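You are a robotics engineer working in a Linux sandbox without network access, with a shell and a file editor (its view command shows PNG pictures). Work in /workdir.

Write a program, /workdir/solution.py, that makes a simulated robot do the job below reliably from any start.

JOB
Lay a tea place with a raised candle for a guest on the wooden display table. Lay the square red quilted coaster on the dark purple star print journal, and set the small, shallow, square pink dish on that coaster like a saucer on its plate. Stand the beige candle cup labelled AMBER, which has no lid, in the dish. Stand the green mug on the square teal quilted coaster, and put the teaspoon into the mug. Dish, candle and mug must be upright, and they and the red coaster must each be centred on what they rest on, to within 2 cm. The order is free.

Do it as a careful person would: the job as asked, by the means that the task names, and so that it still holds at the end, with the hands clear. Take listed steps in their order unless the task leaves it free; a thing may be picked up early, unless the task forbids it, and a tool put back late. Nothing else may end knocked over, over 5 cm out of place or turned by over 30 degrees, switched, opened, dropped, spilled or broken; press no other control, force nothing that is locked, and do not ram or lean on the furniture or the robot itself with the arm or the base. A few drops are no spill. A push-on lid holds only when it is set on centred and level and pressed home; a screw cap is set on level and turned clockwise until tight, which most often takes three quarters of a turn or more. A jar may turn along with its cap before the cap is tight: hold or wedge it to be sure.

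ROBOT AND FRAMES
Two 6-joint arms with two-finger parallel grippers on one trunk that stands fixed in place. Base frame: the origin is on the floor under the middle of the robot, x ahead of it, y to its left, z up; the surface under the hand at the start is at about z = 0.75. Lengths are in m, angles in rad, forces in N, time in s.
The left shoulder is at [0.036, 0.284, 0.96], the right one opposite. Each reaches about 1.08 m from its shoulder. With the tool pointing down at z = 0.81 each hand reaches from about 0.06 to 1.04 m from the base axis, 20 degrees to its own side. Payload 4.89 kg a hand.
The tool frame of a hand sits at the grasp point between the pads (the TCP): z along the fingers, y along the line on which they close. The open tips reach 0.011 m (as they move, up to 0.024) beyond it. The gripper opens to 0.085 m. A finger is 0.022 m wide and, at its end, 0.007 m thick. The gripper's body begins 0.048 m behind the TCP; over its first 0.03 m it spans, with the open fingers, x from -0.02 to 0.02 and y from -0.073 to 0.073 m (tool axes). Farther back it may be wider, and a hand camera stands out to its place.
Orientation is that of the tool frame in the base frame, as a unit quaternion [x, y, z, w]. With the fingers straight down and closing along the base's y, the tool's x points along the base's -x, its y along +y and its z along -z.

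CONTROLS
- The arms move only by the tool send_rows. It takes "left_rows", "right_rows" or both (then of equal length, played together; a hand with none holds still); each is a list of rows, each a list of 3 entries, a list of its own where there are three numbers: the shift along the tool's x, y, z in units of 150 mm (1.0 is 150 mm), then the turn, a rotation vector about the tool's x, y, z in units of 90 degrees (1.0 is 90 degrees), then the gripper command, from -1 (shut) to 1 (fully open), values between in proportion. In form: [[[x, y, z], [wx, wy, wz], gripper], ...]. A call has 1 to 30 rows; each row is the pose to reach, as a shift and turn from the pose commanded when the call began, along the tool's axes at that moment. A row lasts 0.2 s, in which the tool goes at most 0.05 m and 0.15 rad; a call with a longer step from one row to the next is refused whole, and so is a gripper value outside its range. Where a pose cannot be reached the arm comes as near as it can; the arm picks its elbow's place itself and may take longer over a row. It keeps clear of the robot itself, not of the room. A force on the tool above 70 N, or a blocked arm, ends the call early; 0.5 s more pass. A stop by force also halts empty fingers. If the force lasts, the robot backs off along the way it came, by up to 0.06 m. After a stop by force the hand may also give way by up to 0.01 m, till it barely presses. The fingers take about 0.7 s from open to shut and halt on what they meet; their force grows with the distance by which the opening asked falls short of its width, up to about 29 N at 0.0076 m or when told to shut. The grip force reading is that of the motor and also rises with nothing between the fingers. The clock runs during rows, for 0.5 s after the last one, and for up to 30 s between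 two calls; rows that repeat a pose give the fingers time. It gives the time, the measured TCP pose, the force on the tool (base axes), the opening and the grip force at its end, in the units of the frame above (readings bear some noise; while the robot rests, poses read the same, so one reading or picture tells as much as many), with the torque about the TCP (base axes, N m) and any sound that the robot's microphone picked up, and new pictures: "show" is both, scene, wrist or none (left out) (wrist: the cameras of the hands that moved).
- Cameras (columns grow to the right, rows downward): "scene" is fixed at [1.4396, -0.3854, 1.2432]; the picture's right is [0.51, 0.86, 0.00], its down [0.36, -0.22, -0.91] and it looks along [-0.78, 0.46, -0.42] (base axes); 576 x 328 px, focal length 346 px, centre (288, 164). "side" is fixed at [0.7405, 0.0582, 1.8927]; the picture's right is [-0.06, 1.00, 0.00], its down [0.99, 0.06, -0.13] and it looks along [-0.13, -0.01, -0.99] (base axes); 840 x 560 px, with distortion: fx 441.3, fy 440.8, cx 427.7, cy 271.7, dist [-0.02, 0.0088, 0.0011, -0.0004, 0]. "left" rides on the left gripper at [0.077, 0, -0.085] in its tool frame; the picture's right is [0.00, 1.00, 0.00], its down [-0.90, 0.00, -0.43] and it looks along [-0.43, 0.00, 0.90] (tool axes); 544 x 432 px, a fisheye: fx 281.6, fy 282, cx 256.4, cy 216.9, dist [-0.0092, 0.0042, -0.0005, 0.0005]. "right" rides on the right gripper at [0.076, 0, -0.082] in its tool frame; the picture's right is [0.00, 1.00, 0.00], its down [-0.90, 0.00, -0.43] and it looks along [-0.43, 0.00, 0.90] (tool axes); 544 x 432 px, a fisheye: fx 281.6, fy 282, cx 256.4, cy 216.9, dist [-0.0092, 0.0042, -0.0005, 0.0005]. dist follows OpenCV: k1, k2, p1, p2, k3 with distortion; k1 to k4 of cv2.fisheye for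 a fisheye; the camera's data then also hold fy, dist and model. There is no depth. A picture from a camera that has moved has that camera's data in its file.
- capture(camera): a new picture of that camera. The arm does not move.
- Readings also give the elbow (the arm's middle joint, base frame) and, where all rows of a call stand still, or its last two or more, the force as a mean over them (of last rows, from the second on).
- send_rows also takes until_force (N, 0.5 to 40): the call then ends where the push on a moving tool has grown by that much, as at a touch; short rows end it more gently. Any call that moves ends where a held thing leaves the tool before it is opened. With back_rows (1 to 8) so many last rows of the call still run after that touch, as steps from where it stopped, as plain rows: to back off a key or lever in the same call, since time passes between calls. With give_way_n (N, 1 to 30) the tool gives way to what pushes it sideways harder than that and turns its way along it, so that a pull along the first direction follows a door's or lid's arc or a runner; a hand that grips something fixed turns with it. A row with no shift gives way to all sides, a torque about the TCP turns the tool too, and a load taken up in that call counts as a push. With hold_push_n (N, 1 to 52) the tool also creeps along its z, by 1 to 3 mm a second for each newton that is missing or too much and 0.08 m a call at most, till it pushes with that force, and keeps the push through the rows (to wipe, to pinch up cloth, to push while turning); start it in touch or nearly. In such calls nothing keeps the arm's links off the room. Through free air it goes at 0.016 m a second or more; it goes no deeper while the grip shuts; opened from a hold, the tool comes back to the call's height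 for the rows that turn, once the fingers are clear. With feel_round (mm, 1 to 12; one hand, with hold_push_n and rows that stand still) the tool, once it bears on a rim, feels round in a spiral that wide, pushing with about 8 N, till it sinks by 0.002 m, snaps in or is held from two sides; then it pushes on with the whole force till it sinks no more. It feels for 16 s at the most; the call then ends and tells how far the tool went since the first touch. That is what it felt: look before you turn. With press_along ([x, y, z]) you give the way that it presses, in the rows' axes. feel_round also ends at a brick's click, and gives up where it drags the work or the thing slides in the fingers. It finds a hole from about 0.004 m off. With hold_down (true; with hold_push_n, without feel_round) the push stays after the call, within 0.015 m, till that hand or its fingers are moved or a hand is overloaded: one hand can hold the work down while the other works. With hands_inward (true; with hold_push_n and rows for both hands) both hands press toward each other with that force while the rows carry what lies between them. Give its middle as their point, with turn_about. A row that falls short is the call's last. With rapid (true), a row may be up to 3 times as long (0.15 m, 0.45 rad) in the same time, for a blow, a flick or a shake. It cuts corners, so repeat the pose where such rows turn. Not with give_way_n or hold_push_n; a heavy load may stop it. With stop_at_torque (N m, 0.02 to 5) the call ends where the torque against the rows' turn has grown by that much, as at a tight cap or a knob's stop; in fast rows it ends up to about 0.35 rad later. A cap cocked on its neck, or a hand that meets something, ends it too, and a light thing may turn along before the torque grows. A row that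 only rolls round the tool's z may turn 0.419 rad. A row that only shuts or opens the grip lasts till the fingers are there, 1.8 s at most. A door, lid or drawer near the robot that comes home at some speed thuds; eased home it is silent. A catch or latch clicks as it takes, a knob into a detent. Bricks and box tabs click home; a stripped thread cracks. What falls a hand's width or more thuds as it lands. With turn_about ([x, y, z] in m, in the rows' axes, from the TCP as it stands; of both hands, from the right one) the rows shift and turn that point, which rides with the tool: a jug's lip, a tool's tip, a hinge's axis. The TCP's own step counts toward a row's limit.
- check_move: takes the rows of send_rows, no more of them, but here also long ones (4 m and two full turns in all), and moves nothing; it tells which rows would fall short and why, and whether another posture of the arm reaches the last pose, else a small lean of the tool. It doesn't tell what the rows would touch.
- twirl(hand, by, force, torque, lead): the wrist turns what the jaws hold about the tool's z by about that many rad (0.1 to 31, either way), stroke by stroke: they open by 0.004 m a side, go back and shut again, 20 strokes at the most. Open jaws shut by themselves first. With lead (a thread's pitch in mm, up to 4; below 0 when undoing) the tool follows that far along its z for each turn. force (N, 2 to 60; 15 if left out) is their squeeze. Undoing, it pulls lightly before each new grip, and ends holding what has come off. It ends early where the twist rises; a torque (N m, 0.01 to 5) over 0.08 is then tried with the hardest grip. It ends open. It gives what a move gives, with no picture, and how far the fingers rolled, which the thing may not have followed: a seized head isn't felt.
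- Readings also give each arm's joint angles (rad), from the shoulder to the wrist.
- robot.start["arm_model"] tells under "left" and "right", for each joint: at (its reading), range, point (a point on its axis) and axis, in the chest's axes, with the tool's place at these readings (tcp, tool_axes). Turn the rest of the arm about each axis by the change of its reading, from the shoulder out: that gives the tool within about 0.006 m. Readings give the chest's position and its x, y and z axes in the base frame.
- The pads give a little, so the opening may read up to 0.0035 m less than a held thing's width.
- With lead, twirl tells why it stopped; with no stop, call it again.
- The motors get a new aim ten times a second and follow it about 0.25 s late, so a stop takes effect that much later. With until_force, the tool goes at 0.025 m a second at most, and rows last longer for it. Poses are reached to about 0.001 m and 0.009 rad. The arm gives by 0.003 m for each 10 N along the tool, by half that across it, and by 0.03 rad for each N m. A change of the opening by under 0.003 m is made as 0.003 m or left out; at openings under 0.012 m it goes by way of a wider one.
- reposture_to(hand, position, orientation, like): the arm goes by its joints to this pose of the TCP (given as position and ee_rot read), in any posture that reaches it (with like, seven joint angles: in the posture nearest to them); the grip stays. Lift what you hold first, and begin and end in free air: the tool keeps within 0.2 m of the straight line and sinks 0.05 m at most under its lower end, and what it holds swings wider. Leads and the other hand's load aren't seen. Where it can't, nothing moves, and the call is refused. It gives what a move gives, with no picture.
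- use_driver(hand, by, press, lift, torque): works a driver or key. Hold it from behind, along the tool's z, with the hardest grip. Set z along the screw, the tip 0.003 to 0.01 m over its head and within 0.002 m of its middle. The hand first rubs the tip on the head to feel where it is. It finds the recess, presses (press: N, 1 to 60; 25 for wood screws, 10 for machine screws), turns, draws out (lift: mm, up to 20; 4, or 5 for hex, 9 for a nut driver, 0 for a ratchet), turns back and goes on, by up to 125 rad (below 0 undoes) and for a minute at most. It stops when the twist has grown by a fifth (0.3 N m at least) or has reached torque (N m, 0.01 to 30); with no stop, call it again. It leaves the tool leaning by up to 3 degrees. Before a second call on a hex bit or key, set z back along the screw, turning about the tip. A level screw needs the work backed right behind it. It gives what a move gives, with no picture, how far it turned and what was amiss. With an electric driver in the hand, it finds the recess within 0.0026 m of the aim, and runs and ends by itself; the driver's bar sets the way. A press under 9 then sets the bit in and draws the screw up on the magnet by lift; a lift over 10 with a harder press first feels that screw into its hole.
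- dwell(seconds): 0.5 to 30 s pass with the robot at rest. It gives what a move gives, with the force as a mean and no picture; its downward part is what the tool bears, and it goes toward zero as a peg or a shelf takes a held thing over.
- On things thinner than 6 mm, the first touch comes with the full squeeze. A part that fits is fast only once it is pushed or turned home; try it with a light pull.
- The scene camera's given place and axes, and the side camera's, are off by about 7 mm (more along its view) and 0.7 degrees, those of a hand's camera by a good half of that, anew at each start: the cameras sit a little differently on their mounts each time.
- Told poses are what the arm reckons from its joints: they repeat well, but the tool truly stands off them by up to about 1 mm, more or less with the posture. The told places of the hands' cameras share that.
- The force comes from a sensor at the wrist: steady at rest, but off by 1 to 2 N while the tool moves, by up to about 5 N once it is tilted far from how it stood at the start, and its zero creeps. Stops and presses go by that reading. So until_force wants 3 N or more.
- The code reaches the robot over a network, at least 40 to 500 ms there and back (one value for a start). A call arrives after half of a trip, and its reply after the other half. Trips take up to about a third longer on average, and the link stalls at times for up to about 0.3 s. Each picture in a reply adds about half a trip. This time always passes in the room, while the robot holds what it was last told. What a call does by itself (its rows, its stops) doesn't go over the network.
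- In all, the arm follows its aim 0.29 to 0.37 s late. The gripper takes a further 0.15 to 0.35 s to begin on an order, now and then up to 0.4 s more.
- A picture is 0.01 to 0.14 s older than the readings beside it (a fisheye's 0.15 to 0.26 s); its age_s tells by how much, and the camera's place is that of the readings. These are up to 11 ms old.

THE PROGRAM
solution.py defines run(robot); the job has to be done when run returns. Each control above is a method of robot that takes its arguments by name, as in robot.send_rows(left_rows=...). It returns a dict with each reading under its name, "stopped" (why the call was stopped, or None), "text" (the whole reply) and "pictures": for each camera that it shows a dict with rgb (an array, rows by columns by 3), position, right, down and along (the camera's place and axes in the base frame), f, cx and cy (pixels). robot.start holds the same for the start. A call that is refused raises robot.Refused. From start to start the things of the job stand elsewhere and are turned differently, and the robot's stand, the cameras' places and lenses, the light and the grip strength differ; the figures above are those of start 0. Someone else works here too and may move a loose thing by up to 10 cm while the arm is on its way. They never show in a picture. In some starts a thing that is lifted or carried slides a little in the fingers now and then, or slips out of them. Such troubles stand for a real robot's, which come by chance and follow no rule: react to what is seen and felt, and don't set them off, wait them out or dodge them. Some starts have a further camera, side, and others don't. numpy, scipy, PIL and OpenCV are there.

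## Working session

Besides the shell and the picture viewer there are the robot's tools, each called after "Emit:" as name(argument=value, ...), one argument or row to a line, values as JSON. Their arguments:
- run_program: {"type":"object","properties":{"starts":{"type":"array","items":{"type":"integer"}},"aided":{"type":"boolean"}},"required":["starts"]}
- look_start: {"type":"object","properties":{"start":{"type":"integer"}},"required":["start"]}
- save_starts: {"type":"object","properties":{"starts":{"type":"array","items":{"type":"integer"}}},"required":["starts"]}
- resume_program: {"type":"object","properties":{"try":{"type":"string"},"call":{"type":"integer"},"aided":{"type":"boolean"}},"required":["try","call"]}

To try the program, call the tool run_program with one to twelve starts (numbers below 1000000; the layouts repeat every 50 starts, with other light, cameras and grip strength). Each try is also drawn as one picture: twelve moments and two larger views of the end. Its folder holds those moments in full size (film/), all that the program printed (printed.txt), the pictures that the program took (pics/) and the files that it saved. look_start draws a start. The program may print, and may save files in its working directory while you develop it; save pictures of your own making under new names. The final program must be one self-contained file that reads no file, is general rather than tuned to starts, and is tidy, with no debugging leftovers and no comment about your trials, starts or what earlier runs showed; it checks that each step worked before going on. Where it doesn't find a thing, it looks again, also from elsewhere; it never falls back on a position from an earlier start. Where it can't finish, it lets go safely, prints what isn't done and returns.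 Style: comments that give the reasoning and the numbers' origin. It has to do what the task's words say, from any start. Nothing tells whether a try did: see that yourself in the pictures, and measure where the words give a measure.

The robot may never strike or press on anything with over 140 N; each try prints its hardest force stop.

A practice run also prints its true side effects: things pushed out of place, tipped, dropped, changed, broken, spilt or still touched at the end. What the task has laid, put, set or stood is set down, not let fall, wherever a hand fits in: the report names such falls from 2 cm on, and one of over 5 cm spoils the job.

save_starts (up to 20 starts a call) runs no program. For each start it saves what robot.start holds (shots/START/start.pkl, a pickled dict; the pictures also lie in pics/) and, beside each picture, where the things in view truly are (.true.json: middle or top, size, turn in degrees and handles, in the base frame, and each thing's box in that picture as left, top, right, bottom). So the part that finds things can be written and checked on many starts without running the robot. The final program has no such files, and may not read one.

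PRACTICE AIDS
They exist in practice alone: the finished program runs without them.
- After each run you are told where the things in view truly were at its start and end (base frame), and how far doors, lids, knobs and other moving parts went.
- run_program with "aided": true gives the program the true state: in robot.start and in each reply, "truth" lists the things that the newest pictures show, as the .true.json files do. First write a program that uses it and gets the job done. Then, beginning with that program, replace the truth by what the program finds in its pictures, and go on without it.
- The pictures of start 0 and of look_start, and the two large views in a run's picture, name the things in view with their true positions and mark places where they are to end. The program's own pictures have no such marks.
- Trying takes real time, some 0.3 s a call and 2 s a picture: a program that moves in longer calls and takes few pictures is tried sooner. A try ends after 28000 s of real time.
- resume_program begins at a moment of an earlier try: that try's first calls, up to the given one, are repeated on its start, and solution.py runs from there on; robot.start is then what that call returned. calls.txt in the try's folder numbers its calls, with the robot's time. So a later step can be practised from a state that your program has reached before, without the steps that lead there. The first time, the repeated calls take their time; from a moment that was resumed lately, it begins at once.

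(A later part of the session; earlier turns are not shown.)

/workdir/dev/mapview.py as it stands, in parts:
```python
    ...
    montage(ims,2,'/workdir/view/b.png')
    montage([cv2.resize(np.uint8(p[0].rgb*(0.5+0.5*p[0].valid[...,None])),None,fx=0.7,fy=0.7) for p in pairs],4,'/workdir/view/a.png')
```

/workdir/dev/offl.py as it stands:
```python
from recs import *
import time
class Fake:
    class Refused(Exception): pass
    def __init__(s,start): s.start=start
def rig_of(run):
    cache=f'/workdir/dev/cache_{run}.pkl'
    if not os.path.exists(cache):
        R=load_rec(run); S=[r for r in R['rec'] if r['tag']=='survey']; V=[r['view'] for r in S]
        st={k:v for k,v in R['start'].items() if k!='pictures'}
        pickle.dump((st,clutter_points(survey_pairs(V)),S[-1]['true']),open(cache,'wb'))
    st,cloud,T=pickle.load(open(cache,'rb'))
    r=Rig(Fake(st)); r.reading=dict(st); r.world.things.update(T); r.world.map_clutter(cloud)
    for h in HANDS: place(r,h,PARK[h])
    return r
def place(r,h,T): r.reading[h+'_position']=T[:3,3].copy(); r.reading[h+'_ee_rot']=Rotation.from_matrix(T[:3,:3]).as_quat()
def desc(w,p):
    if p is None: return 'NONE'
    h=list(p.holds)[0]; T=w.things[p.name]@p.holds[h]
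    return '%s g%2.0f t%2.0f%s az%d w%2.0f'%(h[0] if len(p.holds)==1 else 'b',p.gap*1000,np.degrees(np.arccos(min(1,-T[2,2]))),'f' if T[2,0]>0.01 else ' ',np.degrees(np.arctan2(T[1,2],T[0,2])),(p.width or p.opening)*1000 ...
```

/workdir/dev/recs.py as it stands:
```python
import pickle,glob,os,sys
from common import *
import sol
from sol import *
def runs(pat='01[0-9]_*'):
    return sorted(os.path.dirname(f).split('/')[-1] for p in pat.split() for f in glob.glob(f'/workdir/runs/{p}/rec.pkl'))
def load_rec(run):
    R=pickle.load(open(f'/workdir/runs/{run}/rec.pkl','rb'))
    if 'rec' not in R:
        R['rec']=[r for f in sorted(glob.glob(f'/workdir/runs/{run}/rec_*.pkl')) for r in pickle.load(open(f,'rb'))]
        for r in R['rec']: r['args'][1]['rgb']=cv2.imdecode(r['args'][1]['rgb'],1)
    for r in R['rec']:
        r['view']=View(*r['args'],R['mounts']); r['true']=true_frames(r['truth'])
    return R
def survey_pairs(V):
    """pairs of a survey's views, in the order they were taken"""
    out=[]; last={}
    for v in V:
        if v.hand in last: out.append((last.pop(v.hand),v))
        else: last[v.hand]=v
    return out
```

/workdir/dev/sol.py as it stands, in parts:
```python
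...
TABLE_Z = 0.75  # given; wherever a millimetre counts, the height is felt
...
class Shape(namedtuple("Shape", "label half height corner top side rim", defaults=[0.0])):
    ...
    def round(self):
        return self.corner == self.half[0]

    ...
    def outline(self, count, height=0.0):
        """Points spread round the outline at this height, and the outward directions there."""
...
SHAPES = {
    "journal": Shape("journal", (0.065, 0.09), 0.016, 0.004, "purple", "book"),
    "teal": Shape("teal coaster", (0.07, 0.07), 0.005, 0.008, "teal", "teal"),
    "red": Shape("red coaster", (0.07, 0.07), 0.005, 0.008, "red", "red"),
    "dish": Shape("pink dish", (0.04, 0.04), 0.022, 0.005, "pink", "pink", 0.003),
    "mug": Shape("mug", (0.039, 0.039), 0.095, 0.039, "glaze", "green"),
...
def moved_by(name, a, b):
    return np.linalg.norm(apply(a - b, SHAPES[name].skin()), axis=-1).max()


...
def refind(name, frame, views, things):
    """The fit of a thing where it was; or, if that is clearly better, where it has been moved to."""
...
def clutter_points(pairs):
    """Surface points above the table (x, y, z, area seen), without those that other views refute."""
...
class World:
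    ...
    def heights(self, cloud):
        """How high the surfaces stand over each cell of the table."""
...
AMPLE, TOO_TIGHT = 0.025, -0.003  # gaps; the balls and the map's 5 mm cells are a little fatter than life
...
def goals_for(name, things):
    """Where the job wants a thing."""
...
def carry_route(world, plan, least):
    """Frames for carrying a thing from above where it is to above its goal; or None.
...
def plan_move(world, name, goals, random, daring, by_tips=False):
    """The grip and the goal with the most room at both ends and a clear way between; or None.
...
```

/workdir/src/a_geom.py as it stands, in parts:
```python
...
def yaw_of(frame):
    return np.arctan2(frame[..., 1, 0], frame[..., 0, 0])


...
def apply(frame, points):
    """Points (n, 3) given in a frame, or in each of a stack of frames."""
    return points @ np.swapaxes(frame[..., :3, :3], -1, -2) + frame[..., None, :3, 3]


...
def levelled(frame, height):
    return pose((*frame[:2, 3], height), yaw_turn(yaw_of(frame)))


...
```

```bash
cd /workdir; cat runs/030_start37/log.txt | cut -c1-220 | sed -n 1,140p
```

```text
0 start
79 SURVEY mug[-0.2 0.2 0.0] yaw-0 candle[-1.0 -0.5 0.0] dish[0.1 0.5 0.0] yaw-0 journal[0.1 -0.6 0.0] yaw0 teal[-1.0 0.1 0.0] yaw1 red[-1.3 0.2 0.0] yaw-0 spoon[0.4 0.9 0.0] yaw-0 unsure []
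79 PLAN red on journal left+right g18 t0 w162
129 follow red[-0.9 0.1 0.0] yaw0 m0.91 b0.4 
135 lower [-1.0]
141 ASIDE
151 follow red[-0.4 0.3 0.0] yaw1 m0.91 b0.4 
151 TROUBLE red coaster: a move was refused: the rows must be a list of 1 to 30 entries
166 INSPECT red[-0.1 -0.2 0.0] yaw0 views 2
166 PLAN mug on teal right g29 t0 w78
180 follow mug[-0.3 1.0 0.0] yaw-0 m0.76 b0.2 
188 lower None
192 seat mug[-0.5 1.1 -0.2] yaw-0 sl-2
195 seat mug[0.3 0.4 -0.3] yaw-0 sl-1
196 seat mug[-0.1 1.0 -0.5] yaw-1 sl-1
198 seat mug[0.3 1.3 -0.2] yaw-1 sl-1
200 seat mug[0.1 1.7 -0.8] yaw-0 sl-1
202 seat mug[-0.2 1.0 -0.5] yaw-1 sl-1
202 support teal[-0.4 0.4 0.0] yaw1 m0.78 b0.6
208 lower [0.0]
212 follow mug[-0.3 1.4 0.0] yaw-0 m0.72 b0.2 
212 PLAN spoon on mug left g32 t28f w6
227 follow spoon[-0.3 0.8 0.0] yaw-0 m0.95 b0.6 
233 lower [-1.4]
238 held spoon [1.1 0.8 1.1] tilt 1 0 w[7.6]
241 held spoon [1.2 -0.2 1.1] tilt 16 15 w[7.6]
244 held spoon [0.6 -0.5 1.4] tilt 49 49 w[7.6]
247 held spoon [0.9 -0.7 1.2] tilt 64 64 w[7.6]
251 held spoon [1.1 -0.7 0.9] tilt 73 73 w[7.6]
251 support mug[0.2 0.8 0.0] yaw-0 m0.79 b0.3
260 lower None
263 follow spoon[-0.0 4.1 -67.3] yaw-0 tilt63 m0.00 binf 
275 INSPECT spoon[-5.1 -7.4 -61.0] yaw11 tilt63 views 2
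275 PLAN red on journal left+right g18 t0 w162
298 follow red[-0.2 0.1 0.0] yaw1 m0.91 b0.4 
304 lower [-0.2]
309 ASIDE
319 follow red[-0.5 -0.2 0.0] yaw1 m0.92 b0.4 
319 TROUBLE red coaster: a move was refused: the rows must be a list of 1 to 30 entries
334 INSPECT red[-0.6 -0.6 0.0] yaw0 views 2
334 PLAN red on journal left+right g17 t0 w162
356 follow red[-0.7 -0.1 0.0] yaw1 m0.91 b0.4 
362 lower [-0.6]
369 held red [-0.0 0.1 0.1] tilt 1 0 w[161.0]
372 held red [0.2 0.2 -0.9] tilt 0 0 w[161.0]
372 ASIDE
381 follow red[-0.1 0.4 0.0] yaw-0 tilt2 m0.87 b0.4 
381 TROUBLE red coaster: a move was refused: the rows must be a list of 1 to 30 entries
396 INSPECT red[-1.0 0.4 0.0] yaw-1 tilt2 views 2
396 PLAN red on journal left+right g22 t0 w162
417 follow red[-1.9 0.6 0.0] yaw-0 tilt2 m0.78 b0.4 
423 lower [-0.2]
431 held red [0.3 0.8 2.7] tilt 2 0 w[161.0]
431 ASIDE
441 follow red[-1.1 1.6 0.0] yaw-0 tilt2 m0.82 b0.4 
441 TROUBLE red coaster: a move was refused: the rows must be a list of 1 to 30 entries
529 SURVEY mug[-0.5 -0.2 0.0] yaw3 candle[-0.7 -0.6 0.0] dish[0.5 0.3 0.0] yaw-0 journal[0.1 -0.5 0.0] yaw0 teal[-0.8 0.2 0.0] yaw1 red[-0.3 1.5 0.0] yaw-0 tilt2 spoon[-5.1 -7.4 -61.0] yaw11 tilt63 unsure ['red', 'spoon'
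570 INSPECT red[-0.5 1.0 0.0] yaw-1 tilt2 views 2
581 INSPECT spoon[-1.9 -7.9 -61.0] yaw2 tilt63 views 2
581 PLAN red on journal left+right g24 t0 w162
603 follow red[-0.6 1.3 0.0] yaw-0 tilt2 m0.87 b0.4 
609 lower [0.0]
618 held red [0.1 1.1 2.6] tilt 2 0 w[161.1]
621 held red [0.1 0.9 3.2] tilt 2 0 w[161.3]
625 held red [0.2 1.7 2.5] tilt 2 0 w[161.2]
628 held red [0.8 1.2 2.6] tilt 2 0 w[161.2]
632 held red [1.1 1.0 2.7] tilt 2 0 w[161.0]
636 held red [0.6 1.4 2.4] tilt 2 0 w[161.3]
636 support journal[-0.6 -0.1 0.0] yaw1 m0.83 b0.4
646 follow red[0.1 0.6 0.0] yaw0 m0.92 b0.4 
646 PLAN dish on red right g22 t0 w80
668 follow dish[-0.1 -0.1 0.0] yaw-0 m0.99 b0.2 
674 lower None
679 seat dish[0.4 0.2 0.1] yaw-0 sl-1
682 seat dish[0.6 0.3 -0.7] yaw-0 sl0
684 seat dish[-0.1 -0.0 -0.3] yaw0 sl-1
686 seat dish[0.9 -0.1 -0.2] yaw0 sl-1
688 seat dish[0.5 -0.3 0.5] yaw0 sl-1
690 seat dish[0.6 -0.1 -0.2] yaw-0 sl-1
690 support red[0.7 -0.5 0.0] yaw-0 m0.79 b0.4
696 lower [0.2]
700 follow dish[0.6 -0.7 0.0] yaw0 m0.94 b0.2 
700 PLAN candle on dish left g34 t15 w68
715 follow candle[-0.7 -1.3 0.0] m0.87 b0.2 
722 lower None
727 seat candle[-1.1 -1.6 -0.1] sl-2
730 seat candle[-0.3 -1.5 -0.8] sl-2
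732 seat candle[-1.0 -1.3 0.4] sl-2
734 seat candle[-1.3 -0.9 -0.1] sl-2
736 seat candle[-0.1 -1.1 0.5] sl-2
738 seat candle[-1.6 -1.0 -0.4] sl0
738 support dish[0.5 -1.4 0.0] yaw-0 m0.76 b0.3
746 lower [0.0]
750 follow candle[-0.3 -0.7 0.0] m0.92 b0.2 
760 INSPECT candle[-0.8 -0.3 0.0] views 2
766 END left [] failures {'red': 4, 'mug': 0, 'dish': 0, 'candle': 0, 'spoon': 0}
```

```bash
cd /workdir/dev; cat mapview.py | head -40; cat > t_37.py <<'E'
from offl import *
R=load_rec('030_start37')
S=[r for r in R['rec'] if r['tag']=='survey' and r['time']<80]; V=[r['view'] for r in S]
st={k:v for k,v in R['start'].items() if k!='pictures'}
cloud=clutter_points(survey_pairs(V))
pickle.dump((st,cloud,S[-1]['true']),open('/workdir/dev/cache_030_start37.pkl','wb'))
r=rig_of('030_start37'); w=r.world
for n,f in w.things.items(): print(n,f[:3,3].round(3),np.degrees(yaw_of(f)).round())
p=plan_move(w,'red',goals_for('red',w.things),r.random,0); print(desc(w,p))
fr=carry_route(w,p,3*TOO_TIGHT); print((fr[:,:3,3]-[0,0,TABLE_Z]).round(3))
H=w.heights(w.cloud)
im=cv2.applyColorMap(np.uint8(np.clip(H/0.3,0,1)*255),cv2.COLORMAP_JET); im[H==0]=255
im=cv2.resize(im,None,fx=4,fy=4,interpolation=cv2.INTER_NEAREST)
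def px(p): return tuple(np.int32((p[:2]-w.patch.low)/w.CELL*4+2)[::-1].tolist())
for n,f in w.things.items():
    P=apply(f,SHAPES[n].outline(24)[0])
    for q in P: cv2.circle(im,px(q),2,(0,0,0),-1)
    cv2.putText(im,n,px(f[:3,3]),0,0.5,(0,0,0))
for f in fr: cv2.circle(im,px(f[:3,3]),2,(0,0,255),-1)
cv2.imwrite('/workdir/view/a.png',im)
E
OMP_NUM_THREADS=1 PYTHONPATH=. python3 t_37.py
```

```text
import sys,time
from common import *
import sol
from sol import *
def load_survey(path):
    start,pairs=pickle.load(open(path,'rb')); mounts={h:np.eye(4) for h in HANDS}
    pairs=[[View(*a,mounts) for a in p] for p in pairs]
    return start,pairs,mounts
def hmap(w,n=None):
    h=w.heights
    im=cv2.applyColorMap(np.uint8(np.clip(np.sqrt(h/0.45)*255,0,255)),cv2.COLORMAP_TURBO)[:,:,::-1]
    im=cv2.resize(im,None,fx=4,fy=4,interpolation=cv2.INTER_NEAREST).copy()
    if n is not None:
        for k,t in truth(n).items():
            if 'size' not in t or 'yaw' not in t or 'centre' not in t: continue
            c=t['centre']; s=t['size']
            R=yaw_turn(np.radians(t['yaw']))
            P=np.array([[a*s[0]/2,b*s[1]/2,0] for a,b in ((1,1),(1,-1),(-1,-1),(-1,1))])@R.T+c
            q=((P[:,:2]-w.patch.low)/w.CELL+0.5)*4
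            cv2.polylines(im,[np.int32(q[:,::-1])],True,(255,255,255),1)
    return im
if __name__=='__main__':
    start,pairs,mounts=load_survey(sys.argv[1])
    w=World({h:Arm(h,start) for h in HANDS}); ims=[]
    t=time.time(); w.map_clutter(clutter_points(pairs[:4])); print(time.time()-t); ims.append(hmap(w,int(sys.argv[2])))
    print(calibrate([v for p in pairs for v in p],mounts))
    t=time.time(); w.map_clutter(clutter_points(pairs)); print(time.time()-t); ims.append(hmap(w,int(sys.argv[2])))
    montage(ims,2,'/workdir/view/b.png')
    montage([cv2.resize(np.uint8(p[0].rgb*(0.5+0.5*p[0].valid[...,None])),None,fx=0.7,fy=0.7) for p in pairs],4,'/workdir/view/a.png')Traceback (most recent call last):
  File "/workdir/dev/t_37.py", line 1, in <module>
    from offl import *
  File "/workdir/dev/offl.py", line 1, in <module>
    from recs import *
  File "/workdir/dev/recs.py", line 2, in <module>
    from common import *
  File "/workdir/dev/common.py", line 1, in <module>
    import pickle, json, glob, os, numpy as np, cv2
ModuleNotFoundError: No module named 'cv2'
```

Emit:
look_start(
  start=37,
)

```text
time: 0.0
left_position: [0.5309, 0.2802, 1.0879]
left_ee_rot: [0.0, 1.0, 0.0, 0.0]
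left_force: [0.0, 0.0, 0.0]
left_torque: [0.0, 0.0, 0.0]
left_width: 0.0852
left_grip_force: 0.0
left_joint angles: [0.012, -0.037, 0.0, 1.747, 1.712, 1.571, 0.012]
left_elbow: [0.0442, 0.413, 1.385]
right_position: [0.5149, -0.2214, 1.1197]
right_ee_rot: [0.0, 1.0, 0.001, 0.0]
right_force: [0.0, 0.0, 0.0]
right_torque: [0.0, 0.0, 0.0]
right_width: 0.0852
right_grip_force: 0.1
right_joint angles: [0.138, -0.031, 0.0, 1.662, 1.63, 1.569, 0.138]
right_elbow: [0.0451, -0.4149, 1.3849]
chest position: [0.0001, 0.0001, 0.96]
chest axes: [[1.0, -0.0002, 0.0], [0.0002, 1.0, 0.0], [0.0, 0.0, 1.0]]
pictures: runs/031_start37/pics/000_scene.png, runs/031_start37/pics/000_right.png, runs/031_start37/pics/000_left.png, runs/031_start37/pics/000_side.png
```

View /workdir/runs/031_start37/pics/000_side.png

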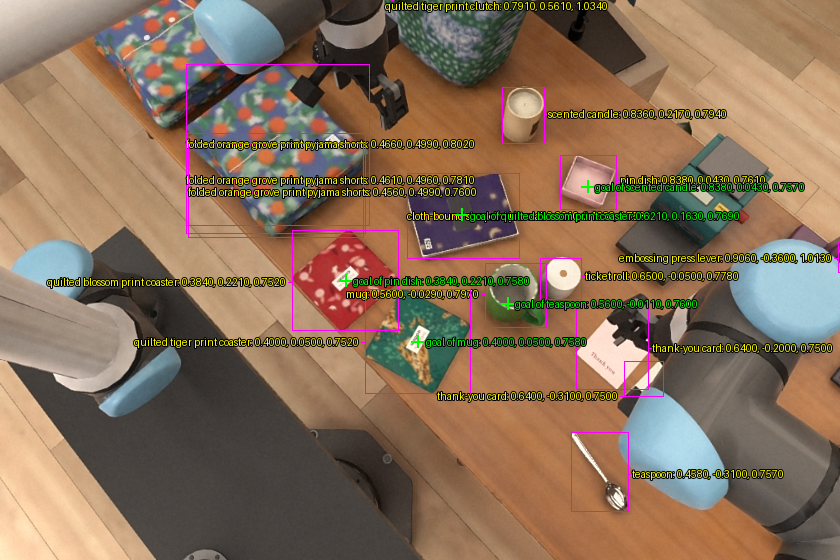

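View /workdir/view/a.png

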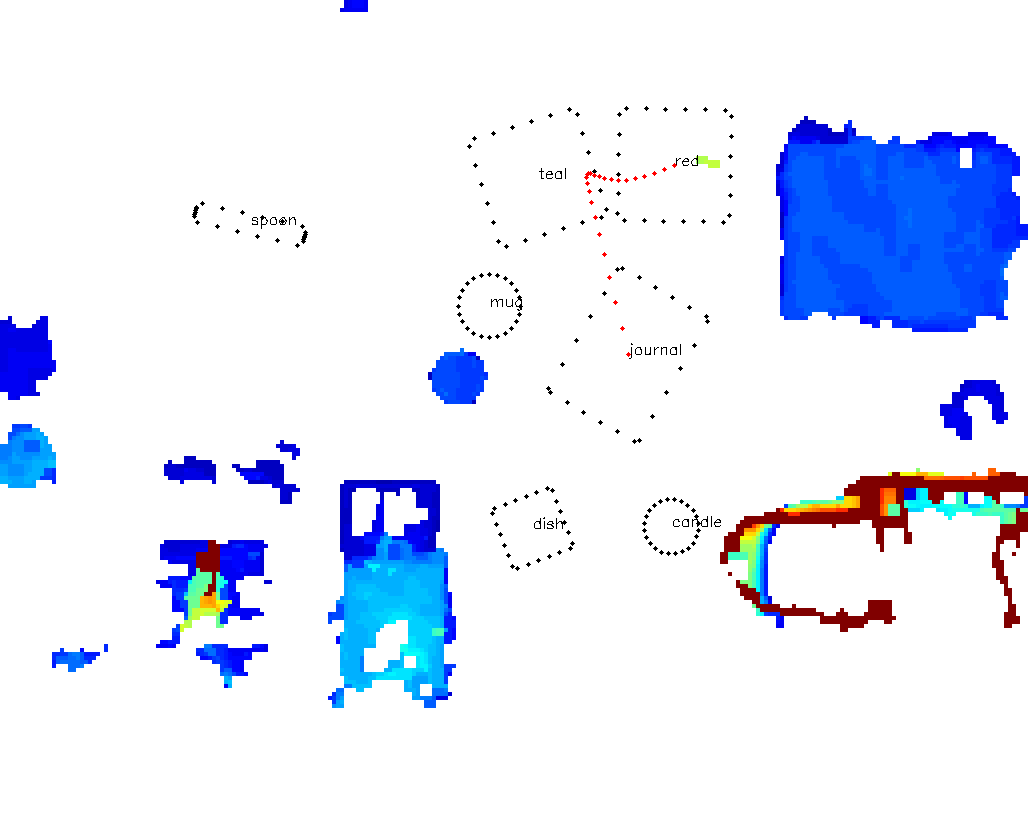

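```bash
cd /workdir; sed -n 52,70p runs/030_start38/calls.txt | cut -c1-250; cat dev/resume_red.py | head -30; cat dev/stub_aided.py
```

```text
52 125.4 s capture
53 129.9 s send_rows
54 131.2 s send_rows
55 135.4 s send_rows
56 135.6 s capture
57 137.6 s send_rows
58 137.8 s capture
59 140.3 s send_rows
60 144.2 s send_rows
61 146.1 s send_rows
62 150.8 s send_rows
63 151.8 s send_rows
64 153.1 s send_rows
65 160.3 s send_rows
66 161.4 s send_rows
67 165.9 s send_rows
68 166.1 s capture
69 169.8 s send_rows
70 170.1 s capture
from aided import *
import aided, sol, numpy as np
from common import truth, load
def run(robot,force=6,pieces=1):
    st=dict(robot.start); s0=load(3)
    for k in ('arm_model','chest position'): robot.start.setdefault(k,s0[k])
    j=Aided(robot); j.asked={h:0.06 for h in HANDS}
    T=true_frames(truth(3)); j.things.update(T)
    L,R=j.tool('left'),j.tool('right'); mid=(L[:3,3]+R[:3,3])/2
    frame=pose((*mid[:2],mid[2]-0.02),yaw_turn(np.radians(-5.)))
    holds={h:inverse(frame)@j.tool(h) for h in HANDS}
    goal=pose((0.666,0.2,frame[2,3]),yaw_turn(np.radians(-17.)))
    for rep in range(3):
      for a,b in ((frame,goal),(goal,frame)):
        j.play({h:between(a,b,np.linspace(0,1,25)[1:])@holds[h] for h in HANDS},speed=0.05,hold_push_n=force,hands_inward=True)
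        r=j.reading; d=np.linalg.norm(j.tool('left')[:3,3]-j.tool('right')[:3,3])
        print('%.1f %.4f'%(r['time'],d),r['left_force'],r['right_force'],r['stopped'])
        if d<0.157: return
import sys
sys.path.insert(0,'/workdir/dev')
from aided import run
```

```bash
cd /workdir; cat > solution.py <<'E'
import numpy as np
def run(robot):
    r=robot.start
    def show(r,tag):
        print(tag,r['time'],np.round(r['left_position'],3),[(t['name'][:22],np.round(t['centre'],3).tolist()) for t in r.get('truth',[]) if 'centre' in t and ('blossom print coaster' in t['name'] or 'journal' in t['name'])])
    show(r,'start')
    show(robot.capture(camera='left'),'now')
    for k in range(1,4):
        show(robot.send_rows(left_rows=[[[0,0,0.013/0.15],[0,0,0],0.647]]*2,show='wrist'),'down')
E
```

```text
(no output)
```

Emit:
resume_program(
  try="030_start38",
  call=58,
  aided=true,
)

```text
start 38: the program crashed; ended at 138 s after 1 calls; force stops 0; side effects: none; picture: runs/032_start38/film.png
truly, at the start (base frame, m): quilted blossom print coaster middle [0.416, 0.211, 0.752], turned 107.0 degrees; cloth-bound star print journal middle [0.656, 0.156, 0.758], turned 9.0 degrees; pin dish middle [0.844, -0.014, 0.761], turned -43.0 degrees; scented candle middle [0.901, 0.142, 0.794], turned -48.0 degrees; mug middle [0.511, -0.22, 0.797], turned -90.0 degrees; quilted tiger print coaster middle [0.47, 0.008, 0.752], turned -5.0 degrees; teaspoon middle [0.427, -0.368, 0.757], turned 148.0 degrees; embossing press lever middle [0.906, -0.41, 1.013], turned to -0.0 degrees (shut 0.0, open 58.0); folded orange grove print pyjama shorts middle [0.466, 0.449, 0.802], turned -92.0 degrees; quilted tiger print clutch middle [0.791, 0.511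, 1.034], turned -93.0 degrees; folded orange grove print pyjama shorts middle [0.461, 0.446, 0.781], turned -90.0 degrees; thank-you card middle [0.64, -0.25, 0.75], turned -88.0 degrees; thank-you card middle [0.64, -0.36, 0.75], turned -92.0 degrees; security tag pin middle [0.765, -0.342, 0.765], turned -90.0 degrees; folded orange grove print pyjama shorts middle [0.456, 0.449, 0.76], turned -92.0 degrees; ticket roll middle [0.65, -0.1, 0.778], turned -90.0 degrees
truly, at the end (base frame, m): quilted blossom print coaster middle [0.416, 0.211, 0.752], turned 107.0 degrees; cloth-bound star print journal middle [0.656, 0.156, 0.758], turned 9.0 degrees; pin dish middle [0.844, -0.014, 0.761], turned -43.0 degrees; scented candle middle [0.901, 0.142, 0.794], turned -48.0 degrees; mug middle [0.511, -0.22, 0.797], turned -90.0 degrees; quilted tiger print coaster middle [0.47, 0.008, 0.752], turned -5.0 degrees; teaspoon middle [0.427, -0.368, 0.757], turned 148.0 degrees; folded orange grove print pyjama shorts middle [0.466, 0.449, 0.802], turned -92.0 degrees; folded orange grove print pyjama shorts middle [0.461, 0.446, 0.781], turned -90.0 degrees; folded orange grove print pyjama shorts middle [0.456, 0.449, 0.76], turned -92.0 degrees; ticket roll middle [0.65, -0.1, 0.778], turned -90.0 degrees; star print scrunchie middle [0.694, 0.548, 0.765], turned -90.0 degrees
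truly, parts that move: embossing press lever turns from 0 (shut) to 58 (open) degrees: -0 at the start, -0 to -0 on the way, -0 at the end; ticket printer print key slides from 0 (shut) to 2 (open) mm: -0 at the start, -0 to -0 on the way, -0 at the end; ticket printer lid turns from 0 (shut) to 105 (open) degrees: -0 at the start, -0 to -0 on the way, -0 at the end; ticket printer power dial turns from 0 (shut) to 90 (open) degrees: 0 at the start, 0 to 0 on the way, 0 at the end
start 137.8 [0.417 0.211 0.841] [('quilted blossom print ', [0.416, 0.211, 0.752]), ('cloth-bound star print', [0.656, 0.156, 0.758])]
Traceback (most recent call last):
  File "solution.py", line 7, in run
    show(robot.capture(camera='left'),'now')
    ~~~~^^^^^^^^^^^^^^^^^^^^^^^^^^^^^^^^^^^^
  File "solution.py", line 5, in show
    print(tag,r['time'],np.round(r['left_position'],3),[(t['name'][:22],np.round(t['centre'],3).tolist()) for t in r.get('truth',[]) if 'centre' in t and ('blossom print coaster' in t['name'] or 'journal' in t['name'])])
              ~^^^^^^^^
KeyError: 'time'
```

```bash
cd /workdir; cat > solution.py <<'E'
import numpy as np
def run(robot):
    r=robot.start
    def show(r,tag):
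        print(tag,r.get('time'),np.round(r.get('left_position',0),3),[(t['name'][:22],np.round(t['centre'],3).tolist()) for t in r.get('truth',[]) if 'centre' in t and ('blossom print coaster' in t['name'] or 'journal' in t['name'])])
    show(r,'start')
    for k in range(1,7):
        show(robot.send_rows(left_rows=[[[0,0,0.0105/0.15],[0,0,0],0.647]]*3,show='both'),'down')
E
```

```text
(no output)
```

Emit:
resume_program(
  try="030_start38",
  call=58,
  aided=true,
)

```text
start 38: the program ran to its end; ended at 148 s after 6 calls; force stops 0; side effects: none; picture: runs/033_start38/film.png
truly, at the start (base frame, m): quilted blossom print coaster middle [0.416, 0.211, 0.752], turned 107.0 degrees; cloth-bound star print journal middle [0.656, 0.156, 0.758], turned 9.0 degrees; pin dish middle [0.844, -0.014, 0.761], turned -43.0 degrees; scented candle middle [0.901, 0.142, 0.794], turned -48.0 degrees; mug middle [0.511, -0.22, 0.797], turned -90.0 degrees; quilted tiger print coaster middle [0.47, 0.008, 0.752], turned -5.0 degrees; teaspoon middle [0.427, -0.368, 0.757], turned 148.0 degrees; embossing press lever middle [0.906, -0.41, 1.013], turned to -0.0 degrees (shut 0.0, open 58.0); folded orange grove print pyjama shorts middle [0.466, 0.449, 0.802], turned -92.0 degrees; quilted tiger print clutch middle [0.791, 0.511, 1.034], turned -93.0 degrees; folded orange grove print pyjama shorts middle [0.461, 0.446, 0.781], turned -90.0 degrees; thank-you card middle [0.64, -0.25, 0.75], turned -88.0 degrees; thank-you card middle [0.64, -0.36, 0.75], turned -92.0 degrees; security tag pin middle [0.765, -0.342, 0.765], turned -90.0 degrees; folded orange grove print pyjama shorts middle [0.456, 0.449, 0.76], turned -92.0 degrees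; ticket roll middle [0.65, -0.1, 0.778], turned -90.0 degrees
truly, at the end (base frame, m): quilted blossom print coaster middle [0.48, 0.18, 0.752], turned 107.0 degrees; cloth-bound star print journal middle [0.656, 0.156, 0.758], turned 9.0 degrees; pin dish middle [0.844, -0.014, 0.761], turned -43.0 degrees; scented candle middle [0.901, 0.142, 0.794], turned -48.0 degrees; mug middle [0.511, -0.22, 0.797], turned -90.0 degrees; quilted tiger print coaster middle [0.47, 0.008, 0.752], turned -5.0 degrees; teaspoon middle [0.427, -0.368, 0.757], turned 148.0 degrees; folded orange grove print pyjama shorts middle [0.461, 0.446, 0.781], turned -90.0 degrees; folded orange grove print pyjama shorts middle [0.456, 0.449, 0.76], turned -92.0 degrees; folded orange grove print pyjama shorts middle [0.466, 0.449, 0.802], turned -92.0 degrees; ticket roll middle [0.65, -0.1, 0.778], turned -90.0 degrees; star print scrunchie middle [0.694, 0.548, 0.765], turned -90.0 degrees
truly, parts that move: embossing press lever turns from 0 (shut) to 58 (open) degrees: -0 at the start, -0 to -0 on the way, -0 at the end
start 137.8 [0.417 0.211 0.841] [('quilted blossom print ', [0.416, 0.211, 0.752]), ('cloth-bound star print', [0.656, 0.156, 0.758])]
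down 139.4 [0.418 0.211 0.831] [('quilted blossom print ', [0.416, 0.211, 0.752]), ('cloth-bound star print', [0.656, 0.156, 0.758])]
down 141.1 [0.418 0.211 0.821] [('quilted blossom print ', [0.48, 0.18, 0.752]), ('cloth-bound star print', [0.656, 0.156, 0.758])]
down 142.8 [0.418 0.211 0.81 ] [('quilted blossom print ', [0.48, 0.18, 0.752]), ('cloth-bound star print', [0.656, 0.156, 0.758])]
down 144.4 [0.418 0.211 0.799] [('quilted blossom print ', [0.48, 0.18, 0.752]), ('cloth-bound star print', [0.656, 0.156, 0.758])]
down 146.1 [0.417 0.21  0.789] [('quilted blossom print ', [0.48, 0.18, 0.752]), ('cloth-bound star print', [0.656, 0.156, 0.758])]
down 147.8 [0.417 0.21  0.778] [('quilted blossom print ', [0.48, 0.18, 0.752]), ('cloth-bound star print', [0.656, 0.156, 0.758])]
```

```bash
cd /workdir; cat src/cc_find.py
```

```text
# ---------------------------------------------------------------- finding them in pictures

# match: the share of the visible edge that the pictures bear out; shown: how much of the edge is
# visible, 1 for each picture that has all of it; blur: how unsure they leave the place, in m.
Fit = namedtuple("Fit", "frame match shown blur")
FAIR_MATCH, SURE_MATCH = 0.45, 0.6  # things in plain view match by 0.6 to 0.9, look-alikes by up to 0.5


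def in_sight(view, points, others):
    """Which points lie in the valid part of the picture, with none of these solids before them."""
    free = view.at(points, view.valid)[1]
    line = points[:, None] + unit(view.frame[:3, 3] - points)[:, None] * np.geomspace(0.003, 0.14, 12)[:, None]
    for shape, frame in others:
        if np.linalg.norm(frame[:3, 3] - points[0]) < 0.35:
            free &= shape.distance(frame, line).min(-1) > 0.001
    return free


def edge_offsets(view, shape, frame, others, reach):
    """Look across each visible bit of a thing's edges for where the picture has that edge.

    Returns the edges' points and outward directions, the offsets found, their strengths from 0
    to 1, the size of a pixel there, how far each is trusted and its share of the whole; or None.
    """
    eye = view.frame[:3, 3]
    edges = shape.edges((eye - frame[:3, 3]) @ frame[:3, :3])
    kind = np.array([edge[0] for edge in edges for _ in edge[1]])
    points, along, out = [np.concatenate([edge[k] for edge in edges]) @ frame[:3, :3].T for k in (1, 2, 3)]
    points = points + frame[:3, 3]
    across = unit(np.cross(along, points - eye))
    across *= np.sign((across * out).sum(-1))[:, None]
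    pixel = np.linalg.norm(points - eye, axis=-1) / view.focal[0]
    free = in_sight(view, points, others)
    if free.sum() < 3:
        return None
    trust = np.where(kind == "side", 0.3, 1.0)  # shadows and the table's glow blur the lower edges
    share, trust = trust[free] / trust.sum(), trust[free]
    points, across, kind, pixel = points[free], across[free], kind[free, None], pixel[free]
    step, places = np.maximum(pixel, reach / 6), np.arange(-14, 15)
    spots = view.project(points[:, None] + across[:, None] * (step[:, None] * places)[..., None])
    colours, valid = view.sample(spots)
    top, side = [view.sample(spots, view.like(colour))[0] for colour in (shape.top, shape.side)]

    def fall(values, inner=1.0, outer=1.0):
        return ndimage.correlate1d(values, np.r_[np.full(3, inner), 0, np.full(3, -outer)] / 3, axis=1)

    # At the silhouette the thing's colour ends. A rim is lit, so it also shows as a step into
    # shade: against the vessel's own wall, or against a floor of much the same colour.
    ends = fall(np.where(kind == "side", side, top)) * (kind != "rim")
    if shape.vessel:
        shade = np.minimum(2.5 * fall(np.log(colours.mean(-1) + 8)), fall(top, outer=0))
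        ends = np.maximum(ends, shade * (kind != "side"))
    ends = np.clip(ends, 0, 1) * ndimage.minimum_filter1d(valid, 3, axis=1)
    # That is blurred by a pixel or two; the steepest change of colour there is the edge.
    steep = np.linalg.norm(np.gradient(colours, axis=1), axis=-1) * np.sqrt(ends)
    near = np.exp(-0.5 * (places / np.maximum(reach / step, 1.5)[:, None]) ** 2)
    best = 1 + np.argmax((steep * near)[:, 1:-1], 1)
    before, peak, after = np.take_along_axis(steep, best[:, None] + (-1, 0, 1), 1).T
    between_pixels = np.clip((after - before) / np.maximum(4 * peak - 2 * before - 2 * after, 1e-6), -0.5, 0.5)
    strength = np.minimum(2 * np.take_along_axis(ends, best[:, None], 1)[:, 0], 1)
    return points, across, (places[best] + between_pixels) * step, strength, pixel, trust, share


def fit(name, frame, views, things, within=0.012):
    """Shift and turn a thing, by about so much at most, until its edges lie on those in the pictures."""
    shape, others = SHAPES[name], solids(things, (name,))
    # What the pictures leave open stays as it was, so x, y and the turn are tied to the first frame.
    tie = np.diag((within ** 2 / 0.007 * np.array([1, 1, 15])) ** -2)
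    frame, gone = settled(name, frame, things), np.zeros(3)
    for reach in np.maximum(within * 0.6 ** np.arange(4 + round(within / 0.004)), 0.001):
        found = [edge_offsets(view, shape, frame, others, reach) for view in views]
        if not any(found):
            return Fit(frame, 0.0, 0.0, np.inf)
        points, across, offset, strength, pixel, trust, share = map(np.concatenate, zip(*filter(None, found)))
        effect = np.column_stack([across[:, :2], np.cross(points - frame[:3, 3], across)[:, 2]])
        weight, change = trust / (2 * pixel) ** 2, np.zeros(3)
        for _ in range(3):  # edges that disagree with the rest count less and less
            agreed = weight * strength / (1 + ((offset - effect @ change) / (reach / 2 + pixel)) ** 2) ** 2
            change = np.linalg.solve(effect.T * agreed @ effect + tie, effect.T * agreed @ offset - tie @ gone)
        gone += change
        frame = settled(name, pose(frame[:3, 3] + (*change[:2], 0), yaw_turn(change[2]) @ frame[:3, :3]), things)
    if name == "red":  # where it lies askew on an edge, the hands take it as if it lay flat below
        frame = levelled(frame, apply(frame, shape.skin())[:, 2].min())
    match = np.average(strength * (np.abs(offset) < 0.002 + 0.3 * pixel), weights=trust / pixel)
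    spread = np.linalg.inv(effect.T * weight @ effect + np.diag(np.array([0.02, 0.02, 0.3]) ** -2))
    return Fit(frame, match, share.sum(), math.sqrt(np.linalg.eigvalsh(spread[:2, :2])[-1]))


def slid_by(name, frame, view):
    """How far a vessel has slid down in the fingers from this frame.

    So near the camera it lies in the hand's shade and before any background, so what counts is
    the contrast across its edges, whatever the colours. It may also be a little off sideways.
    """
    down, ahead, aside = grid(np.arange(-2, 31), np.arange(-2, 3), (-1, 0, 1))
    across = view.tool[:3, 1]
    shifts = 0.001 * (np.outer(ahead, np.cross(across, UP)) + np.outer(aside, across) - np.outer(down, UP))
    edges = SHAPES[name].edges((view.frame[:3, 3] - frame[:3, 3]) @ frame[:3, :3])
    points, along = [np.concatenate([edge[k] for edge in edges]) for k in (1, 2)]
    step = view.project(apply(frame, points + 0.001 * along)) - view.project(apply(frame, points))
    normal, spots = unit(step)[:, ::-1] * (1, -1), view.project(apply(frame, points) + shifts[:, None])
    shades = cv2.GaussianBlur(np.log(view.rgb + 8), (0, 0), 1.0)
    (outer, valid), (inner, _) = [view.sample(spots + side * normal, shades) for side in (1, -1)]
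    contrast = ((outer - inner) ** 2).sum(-1)
    match = (valid * contrast / (contrast + 0.01)).sum(-1) / np.maximum(valid.sum(-1), 1)
    return 0.001 * down[np.argmax(match - 0.03 * (down > 2) - 0.002 * ahead ** 2)]  # in doubt it has not slid


def candidates(name, views, low, high, colour, levels):
    """The few frames in an area in which a thing's outline, at these shares of its height, encloses a colour."""
    shape, patch = SHAPES[name], Patch(low, high, 0.002 if name == "spoon" else 0.004)
    total, count = np.zeros(patch.shape, np.float32), np.full(patch.shape, 0.3, np.float32)
    for view in views:
        # Laid flat at any height within the thing, every picture has its colour at its place.
        laid = [view.from_above(patch, TABLE_Z + level * shape.height, view.like(colour)) for level in levels]
        weight = laid[0][1] / ((patch.points(TABLE_Z) - view.frame[:3, 3]) ** 2).sum(-1)
        total += weight * np.mean([like for like, _ in laid], 0)
        count += weight
    coloured = total / count
    span = math.ceil((math.hypot(*shape.half) + 0.012) / patch.cell)
    spots = Patch([-span * patch.cell] * 2, [span * patch.cell] * 2, patch.cell).points(0.0)
    score, turned = np.zeros((2,) + patch.shape)
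    for yaw in np.arange(0, shape.period, math.radians(5)):
        outside = shape.plan_distance(spots @ yaw_turn(yaw))
        body, ring = outside < 0, (outside > 0.003) & (outside < 0.012)
        here = cv2.filter2D(coloured, -1, np.float32(body / body.sum() - ring / ring.sum()), borderType=cv2.BORDER_CONSTANT)
        score, turned = np.maximum(here, score), np.where(here > score, yaw, turned)
    peaks = np.argwhere((score == ndimage.maximum_filter(score, round(0.04 / patch.cell))) & (score > 0.08))
    peaks = sorted(peaks, key=lambda peak: -score[tuple(peak)])[:5]
    return [pose((*patch.place(peak), TABLE_Z), yaw_turn(turned[tuple(peak)])) for peak in peaks]


def facing_handle(frame, views):
    """The mug's frame turned so that its x points to the handle, the only green beside the mug."""
    bow = np.radians(np.linspace(-60, 60, 7))
    bow = np.stack([0.042 + 0.03 * np.cos(bow), 0 * bow, 0.05 + 0.032 * np.sin(bow)], -1)
    frames = frame @ pose(axes=yaw_turn(np.radians(np.arange(0, 360, 3.0))))
    points, score = apply(frames, bow).reshape(-1, 3), 0.0
    for view in views:
        sight = points[:, None] + unit(points - view.frame[:3, 3])[:, None] * np.linspace(-0.1, 0.1, 21)[:, None]
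        green, valid = view.at(points, view.like("green"))
        clear = valid & (SHAPES["mug"].distance(frame, sight).min(-1) > 0.002)
        score += clear * (green - 0.3) / ((points - view.frame[:3, 3]) ** 2).sum(-1)
    return frames[np.argmax(ndimage.gaussian_filter1d(score.reshape(len(frames), -1).sum(-1), 2, mode="wrap"))]


def leaning_spoon(mug, views):
    """The fit of a spoon that leans in the mug: its handle is a stripe across the plain inside."""
    frames = spoon_in(mug, np.radians(np.arange(0, 360, 2.0)), 62)  # the slope at which it meets the rim
    points = apply(frames, np.array([(x, 0, 0.007) for x in np.linspace(-0.062, 0.03, 16)]))
    mouth = mug[:3, 3] + SHAPES["mug"].height * UP
    stripe, seen = np.zeros(len(frames)), np.zeros(len(frames))
    for view in views:
        eye = view.frame[:3, 3]
        if np.linalg.norm(eye - mouth) > 0.4 or unit(eye - mouth)[2] < 0.8:
            continue  # too far, or too slanting to look into the mug
        sight = unit(eye - points)
        inside = np.linalg.norm(points + sight * (mouth[2] - points[..., 2:]) / sight[..., 2:] - mouth, axis=-1) < 0.029
        across = unit(np.cross(frames[:, None, :3, 0], sight))
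        spots = points[..., None, :] + across[..., None, :] * np.arange(-0.009, 0.01, 0.0015)[:, None]
        colours, valid = view.at(spots.reshape(-1, 3), np.log(view.rgb + 8))
        colours = colours.reshape(spots.shape)
        # The handle is 5 to 9 mm wide: it differs from both spots 6 mm aside, which are alike.
        left, middle, right = colours[..., :5, :], colours[..., 4:9, :], colours[..., 8:, :]
        contrast = np.abs(middle - (left + right) / 2).mean(-1) - np.abs(left - right).mean(-1) / 2
        visible = inside & valid.reshape(spots.shape[:-1]).all(-1)
        stripe += (visible * np.clip(contrast.max(-1) / 0.15, 0, 1)).sum(-1)
        seen += visible.sum(-1)
    match = (stripe / np.maximum(seen, 7)) ** 2  # the best of so many lines always shows a little
    if seen.min() < 4:
        return Fit(frames[0], 0.0, 0.0, np.inf)
    return Fit(frames[np.argmax(match)], match.max(), 1.0, 0.001)


def search(name, views, things, low=AREA_LOW, high=AREA_HIGH):
    """The fits of a thing anywhere in an area, the best one first."""
    shape = SHAPES[name]
    cues = [(shape.side, (0.15, 0.5)) if shape.round else (shape.top, (0.6,))]
    if name == "candle":  # its wall has a dark label, and the colour of the floor beyond the table
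        cues.append(("wax", (0.92,)))
    fits = [fit(name, frame, views, things) for cue in cues for frame in candidates(name, views, low, high, *cue)]
    if name == "spoon" and "mug" in things:
        fits.append(leaning_spoon(things["mug"], views))
    fits.sort(key=lambda found: -found.match)
    return [found for k, found in enumerate(fits) if all(apart(found.frame, better.frame) > 0.01 for better in fits[:k])]


def refind(name, frame, views, things):
    """The fit of a thing where it was; or, if that is clearly better, where it has been moved to."""
    if name == "spoon" and leans(frame):
        stay = leaning_spoon(things.get("mug", frame), views)
    else:
        stay = fit(name, frame, views, things, within=0.003)
    if stay.match > 0.75 or stay.blur > 0.006:
        return stay
    reach = 0.1 + max(SHAPES[name].half)  # someone may have moved it by 0.1 m
    others = [fit(name, frame, views, things)] + search(name, views, things, frame[:2, 3] - reach, frame[:2, 3] + reach)
    # A part of an outline fits in many places, so the less is shown, the clearer its lead must be.
    better = [found for found in others if found.shown > 0.4 and found.blur < 0.003
              and found.match > max(SURE_MATCH, stay.match + (0.15 if found.shown > 0.8 else 0.3))]
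    if not better:
        return stay
    best = max(better, key=lambda found: found.match)
    turned = yaw_of(best.frame) - yaw_of(frame)
    return best._replace(frame=best.frame @ pose(axes=yaw_turn(wrap(turned, SHAPES[name].period) - turned)))
```

```bash
cd /workdir/dev; cat > t_close.py <<'E'
from recs import *
for run in runs(sys.argv[1]):
    R=load_rec(run); prev=None; out=[]
    for i,r in enumerate(R['rec']):
        if r['tag'].startswith('held') and prev!=r['tag']:
            name=r['tag'].split()[1]; V=[r['view']]+([R['rec'][i+1]['view']] if name=='red' else [])
            f=refind(name,r['things'][name],V,r['things'])
            out.append('%s m%.2f b%.1f d%.0f'%(name,f.match,1000*f.blur,1000*moved_by(name,levelled(f.frame,r['things'][name][2,3]),r['things'][name])))
        prev=r['tag']
    print(run,' | '.join(out),flush=True)
E
OMP_NUM_THREADS=1 python3 t_close.py '030_*'
```

```text
030_start19 mug m0.08 b0.2 d1 | spoon m0.66 b1.6 d117 | red m0.14 b0.5 d0 | dish m0.72 b0.2 d25 | candle m0.06 b0.2 d1
030_start26 red m0.06 b0.5 d1 | mug m0.05 b0.2 d1 | dish m0.13 b0.2 d1 | candle m0.18 b0.1 d1 | spoon m0.87 b0.6 d14
030_start27 red m0.13 b0.6 d0 | mug m0.06 b0.2 d1 | dish m0.38 b0.2 d5 | candle m0.31 b0.1 d2 | candle m0.08 b0.2 d1 | spoon m0.41 b0.5 d1
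030_start34 red m0.21 b0.5 d0 | mug m0.08 b0.2 d1 | dish m0.27 b0.1 d2 | candle m0.10 b0.3 d0 | spoon m0.55 b0.5 d2
030_start35 red m0.07 b0.5 d0 | mug m0.08 b0.2 d1 | dish m0.15 b0.1 d2 | candle m0.07 b0.2 d0 | spoon m0.59 b0.5 d1
030_start36 red m0.07 b0.6 d0 | mug m0.07 b0.2 d0 | dish m0.81 b0.2 d3 | candle m0.19 b0.2 d0 | spoon m0.45 b0.5 d2
030_start37 mug m0.06 b0.2 d1 | spoon m0.47 b0.5 d2 | red m0.06 b0.7 d0 | red m0.00 b0.6 d0 | red m0.04 b0.6 d0 | dish m0.32 b0.1 d2 | candle m0.16 b0.2 d1
030_start38 red m0.04 b0.6 d0 | dish m0.28 b0.1 d3 | candle m0.15 b0.2 d1 | mug m0.12 b0.2 d0 | spoon m0.50 b0.5 d1
030_start39 red m0.02 b0.6 d0 | mug m0.07 b0.2 d1 | dish m0.40 b0.2 d5 | candle m0.13 b0.2 d0 | spoon m0.58 b0.5 d1
```

```bash
cd /workdir/dev; python3 brief.py 030 19 0 900 | cut -c1-2500; cat > t_map2.py <<'E'
from offl import *
def draw(w,extra=()):
    H=w.heights(w.cloud)
    im=cv2.applyColorMap(np.uint8(np.clip(H/0.3,0,1)*255),cv2.COLORMAP_JET); im[H==0]=255
    im=cv2.resize(im,None,fx=4,fy=4,interpolation=cv2.INTER_NEAREST)
    def px(p): return tuple(np.int32((p[:2]-w.patch.low)/w.CELL*4+2)[::-1].tolist())
    for n,f in w.things.items():
        for q in apply(f,SHAPES[n].outline(24)[0]): cv2.circle(im,px(q),2,(0,0,0),-1)
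        cv2.putText(im,n,px(f[:3,3]),0,0.5,(0,0,0))
    for q in extra: cv2.circle(im,px(q),2,(0,0,255),-1)
    cv2.imwrite('/workdir/view/a.png',im)
def first_survey(run):
    cache=f'/workdir/dev/cache_{run}.pkl'
    if not os.path.exists(cache):
        R=load_rec(run); S=[]
        for r in R['rec']:
            if r['tag']!='survey': break
            S.append(r)
        S=S[:24]
        st={k:v for k,v in R['start'].items() if k!='pictures'}
        pickle.dump((st,np.float32(clutter_points(survey_pairs([r['view'] for r in S]))),S[-1]['true']),open(cache,'wb'))
    return rig_of(run)
if __name__=='__main__':
    r=first_survey(sys.argv[1]); w=r.world
    for n,f in w.things.items(): print(n,f[:3,3].round(3),np.degrees(yaw_of(f)).round())
    draw(w)
E
OMP_NUM_THREADS=1 python3 t_map2.py 030_start19
```

```text
== 030_start19
0 start | 100 SURVEY mug[-0.1 -0.5] journal[0.4 -1.4] teal[0.8 -0.1] red[-0.0 -0.6] spoon[0.4 1.4] yaw1 unsure ['candle', 'dish'] | 138 INSPECT dish[0.9 -1.8] views 2 | 146 INSPECT candle[0.1 -1.9] views 2 | 146 PLAN red on None right g-7 t0 w70 | 165 follow red[0.5 0.9] m0.84 b0.3 | 171 lower [0.0] | 180 follow red[0.9 0.8] m0.84 b0.3 | 180 TROUBLE red coaster: there is no room to handle it | 180 PLAN mug on teal left g29 t0 w78 | 196 follow mug[2.1 -1.0] m0.76 b0.2 | 204 lower None | 209 seat mug[0.6 -1.2 -0.2] sl-2 | 213 seat mug[0.6 -1.7] sl-2 | 216 seat mug[-0.1 -1.9 -0.2] sl-2 | 218 seat mug[-0.3 -1.3 -0.2] sl-2 | 221 seat mug[-0.9 -0.7 -0.2] sl-2 | 224 seat mug[0.1 -1.7 -0.4] sl-2 | 224 support teal[1.3 -0.4] m0.73 b0.4 | 231 lower [0.1] | 236 follow mug[2.2 -1.2] m0.74 b0.2 | 236 PLAN spoon on mug left g32 t28 w6 | 252 follow spoon[-0.8 1.2] m0.81 b0.6 | 259 lower [-1.2] | 265 held spoon [-0.8 1.1 1.0] tilt 1 0 w[7.6] | 270 held spoon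 [-0.2 0.8 1.1] tilt 31 30 w[7.6] | 276 held spoon [-0.4 1.3 1.7] tilt 66 66 w[7.6] | 279 held spoon [-0.2 1.1 1.9] tilt 70 70 w[7.6] | 283 held spoon [-0.5 0.6 1.8] tilt 73 73 w[7.6] | 283 support mug[2.0 -0.9] m0.89 b0.8 | 292 lower None | 296 follow spoon[-15.6 -39.0 -61.0] yaw159 tilt63 m1.00 b1.0 | 308 INSPECT spoon[3.8 4.3 -61.0] yaw1 tilt63 views 2 | 308 MAKE ROOM | 308 TROUBLE red coaster: there is no room to handle it | 308 MAKE ROOM | 308 TROUBLE red coaster: there is no room to handle it | 308 MAKE ROOM | 308 TROUBLE red coaster: there is no room to handle it | 409 SURVEY mug[1.1 -0.1] yaw3 journal[1.1 -1.3] teal[0.5 -0.3] yaw1 red[0.2 -0.7] spoon[3.8 4.3 -61.0] yaw1 tilt63 dish[0.6 -0.6] candle[0.1 -1.9] unsure ['candle', 'spoon'] | 446 INSPECT candle[0.4 -1.4] views 2 | 458 INSPECT spoon[4.0 4.4 -61.0] yaw4 tilt63 views 2 | 458 PLAN red on journal left+right g-7 t0 w162 | 485 follow red[0.3 -0.6] yaw1 m0.81 b0.4 | 492 lower [0.4] | 501 held red [-0.3 -0.5] tilt 0 0 w[160.8] | 506 held red [-0.6 -0.3 0.8] tilt 0 0 w[161.0] | 510 held red [-0.6 -0.2 -0.1] tilt 0 0 w[160.9] | 515 held red [-0.2 -0.8 0.8] tilt 0 0 w[161.0] | 519 held red [-1.2 -0.1 -0.6] tilt 0 0 w[161.0] | 523 held red [-1.0 0.1 -0.7] tilt 0 0 w[161.1] | 523 support journal[0.2 -0.5] m0.93 b0.4 | 536 follow red[-0.4 -0.4] yaw1 m0.86 b0.4 | 536 PLAN dish on red right g37 t0 w4 | 560 follow dish[-0.4 0.5] m0.91 b0.2 | 567 lower None | 572 seat dish[-0.2 0.5 0.2] yaw-1 sl0 | 576 seat dish[0.3 -0.1 -0.7] sl0 | 580 seat dish[-0.1 0.1 -0.7] sl0 | 5
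red [0.315 0.254 0.75 ] -68.0
journal [0.52 0.24 0.75] -90.0
dish [0.854 0.01  0.75 ] 77.0
candle [0.89  0.154 0.75 ] 178.0
mug [0.585 0.08  0.75 ] -90.0
teal [0.326 0.033 0.75 ] 72.0
spoon [ 0.364 -0.242  0.75 ] -85.0
```

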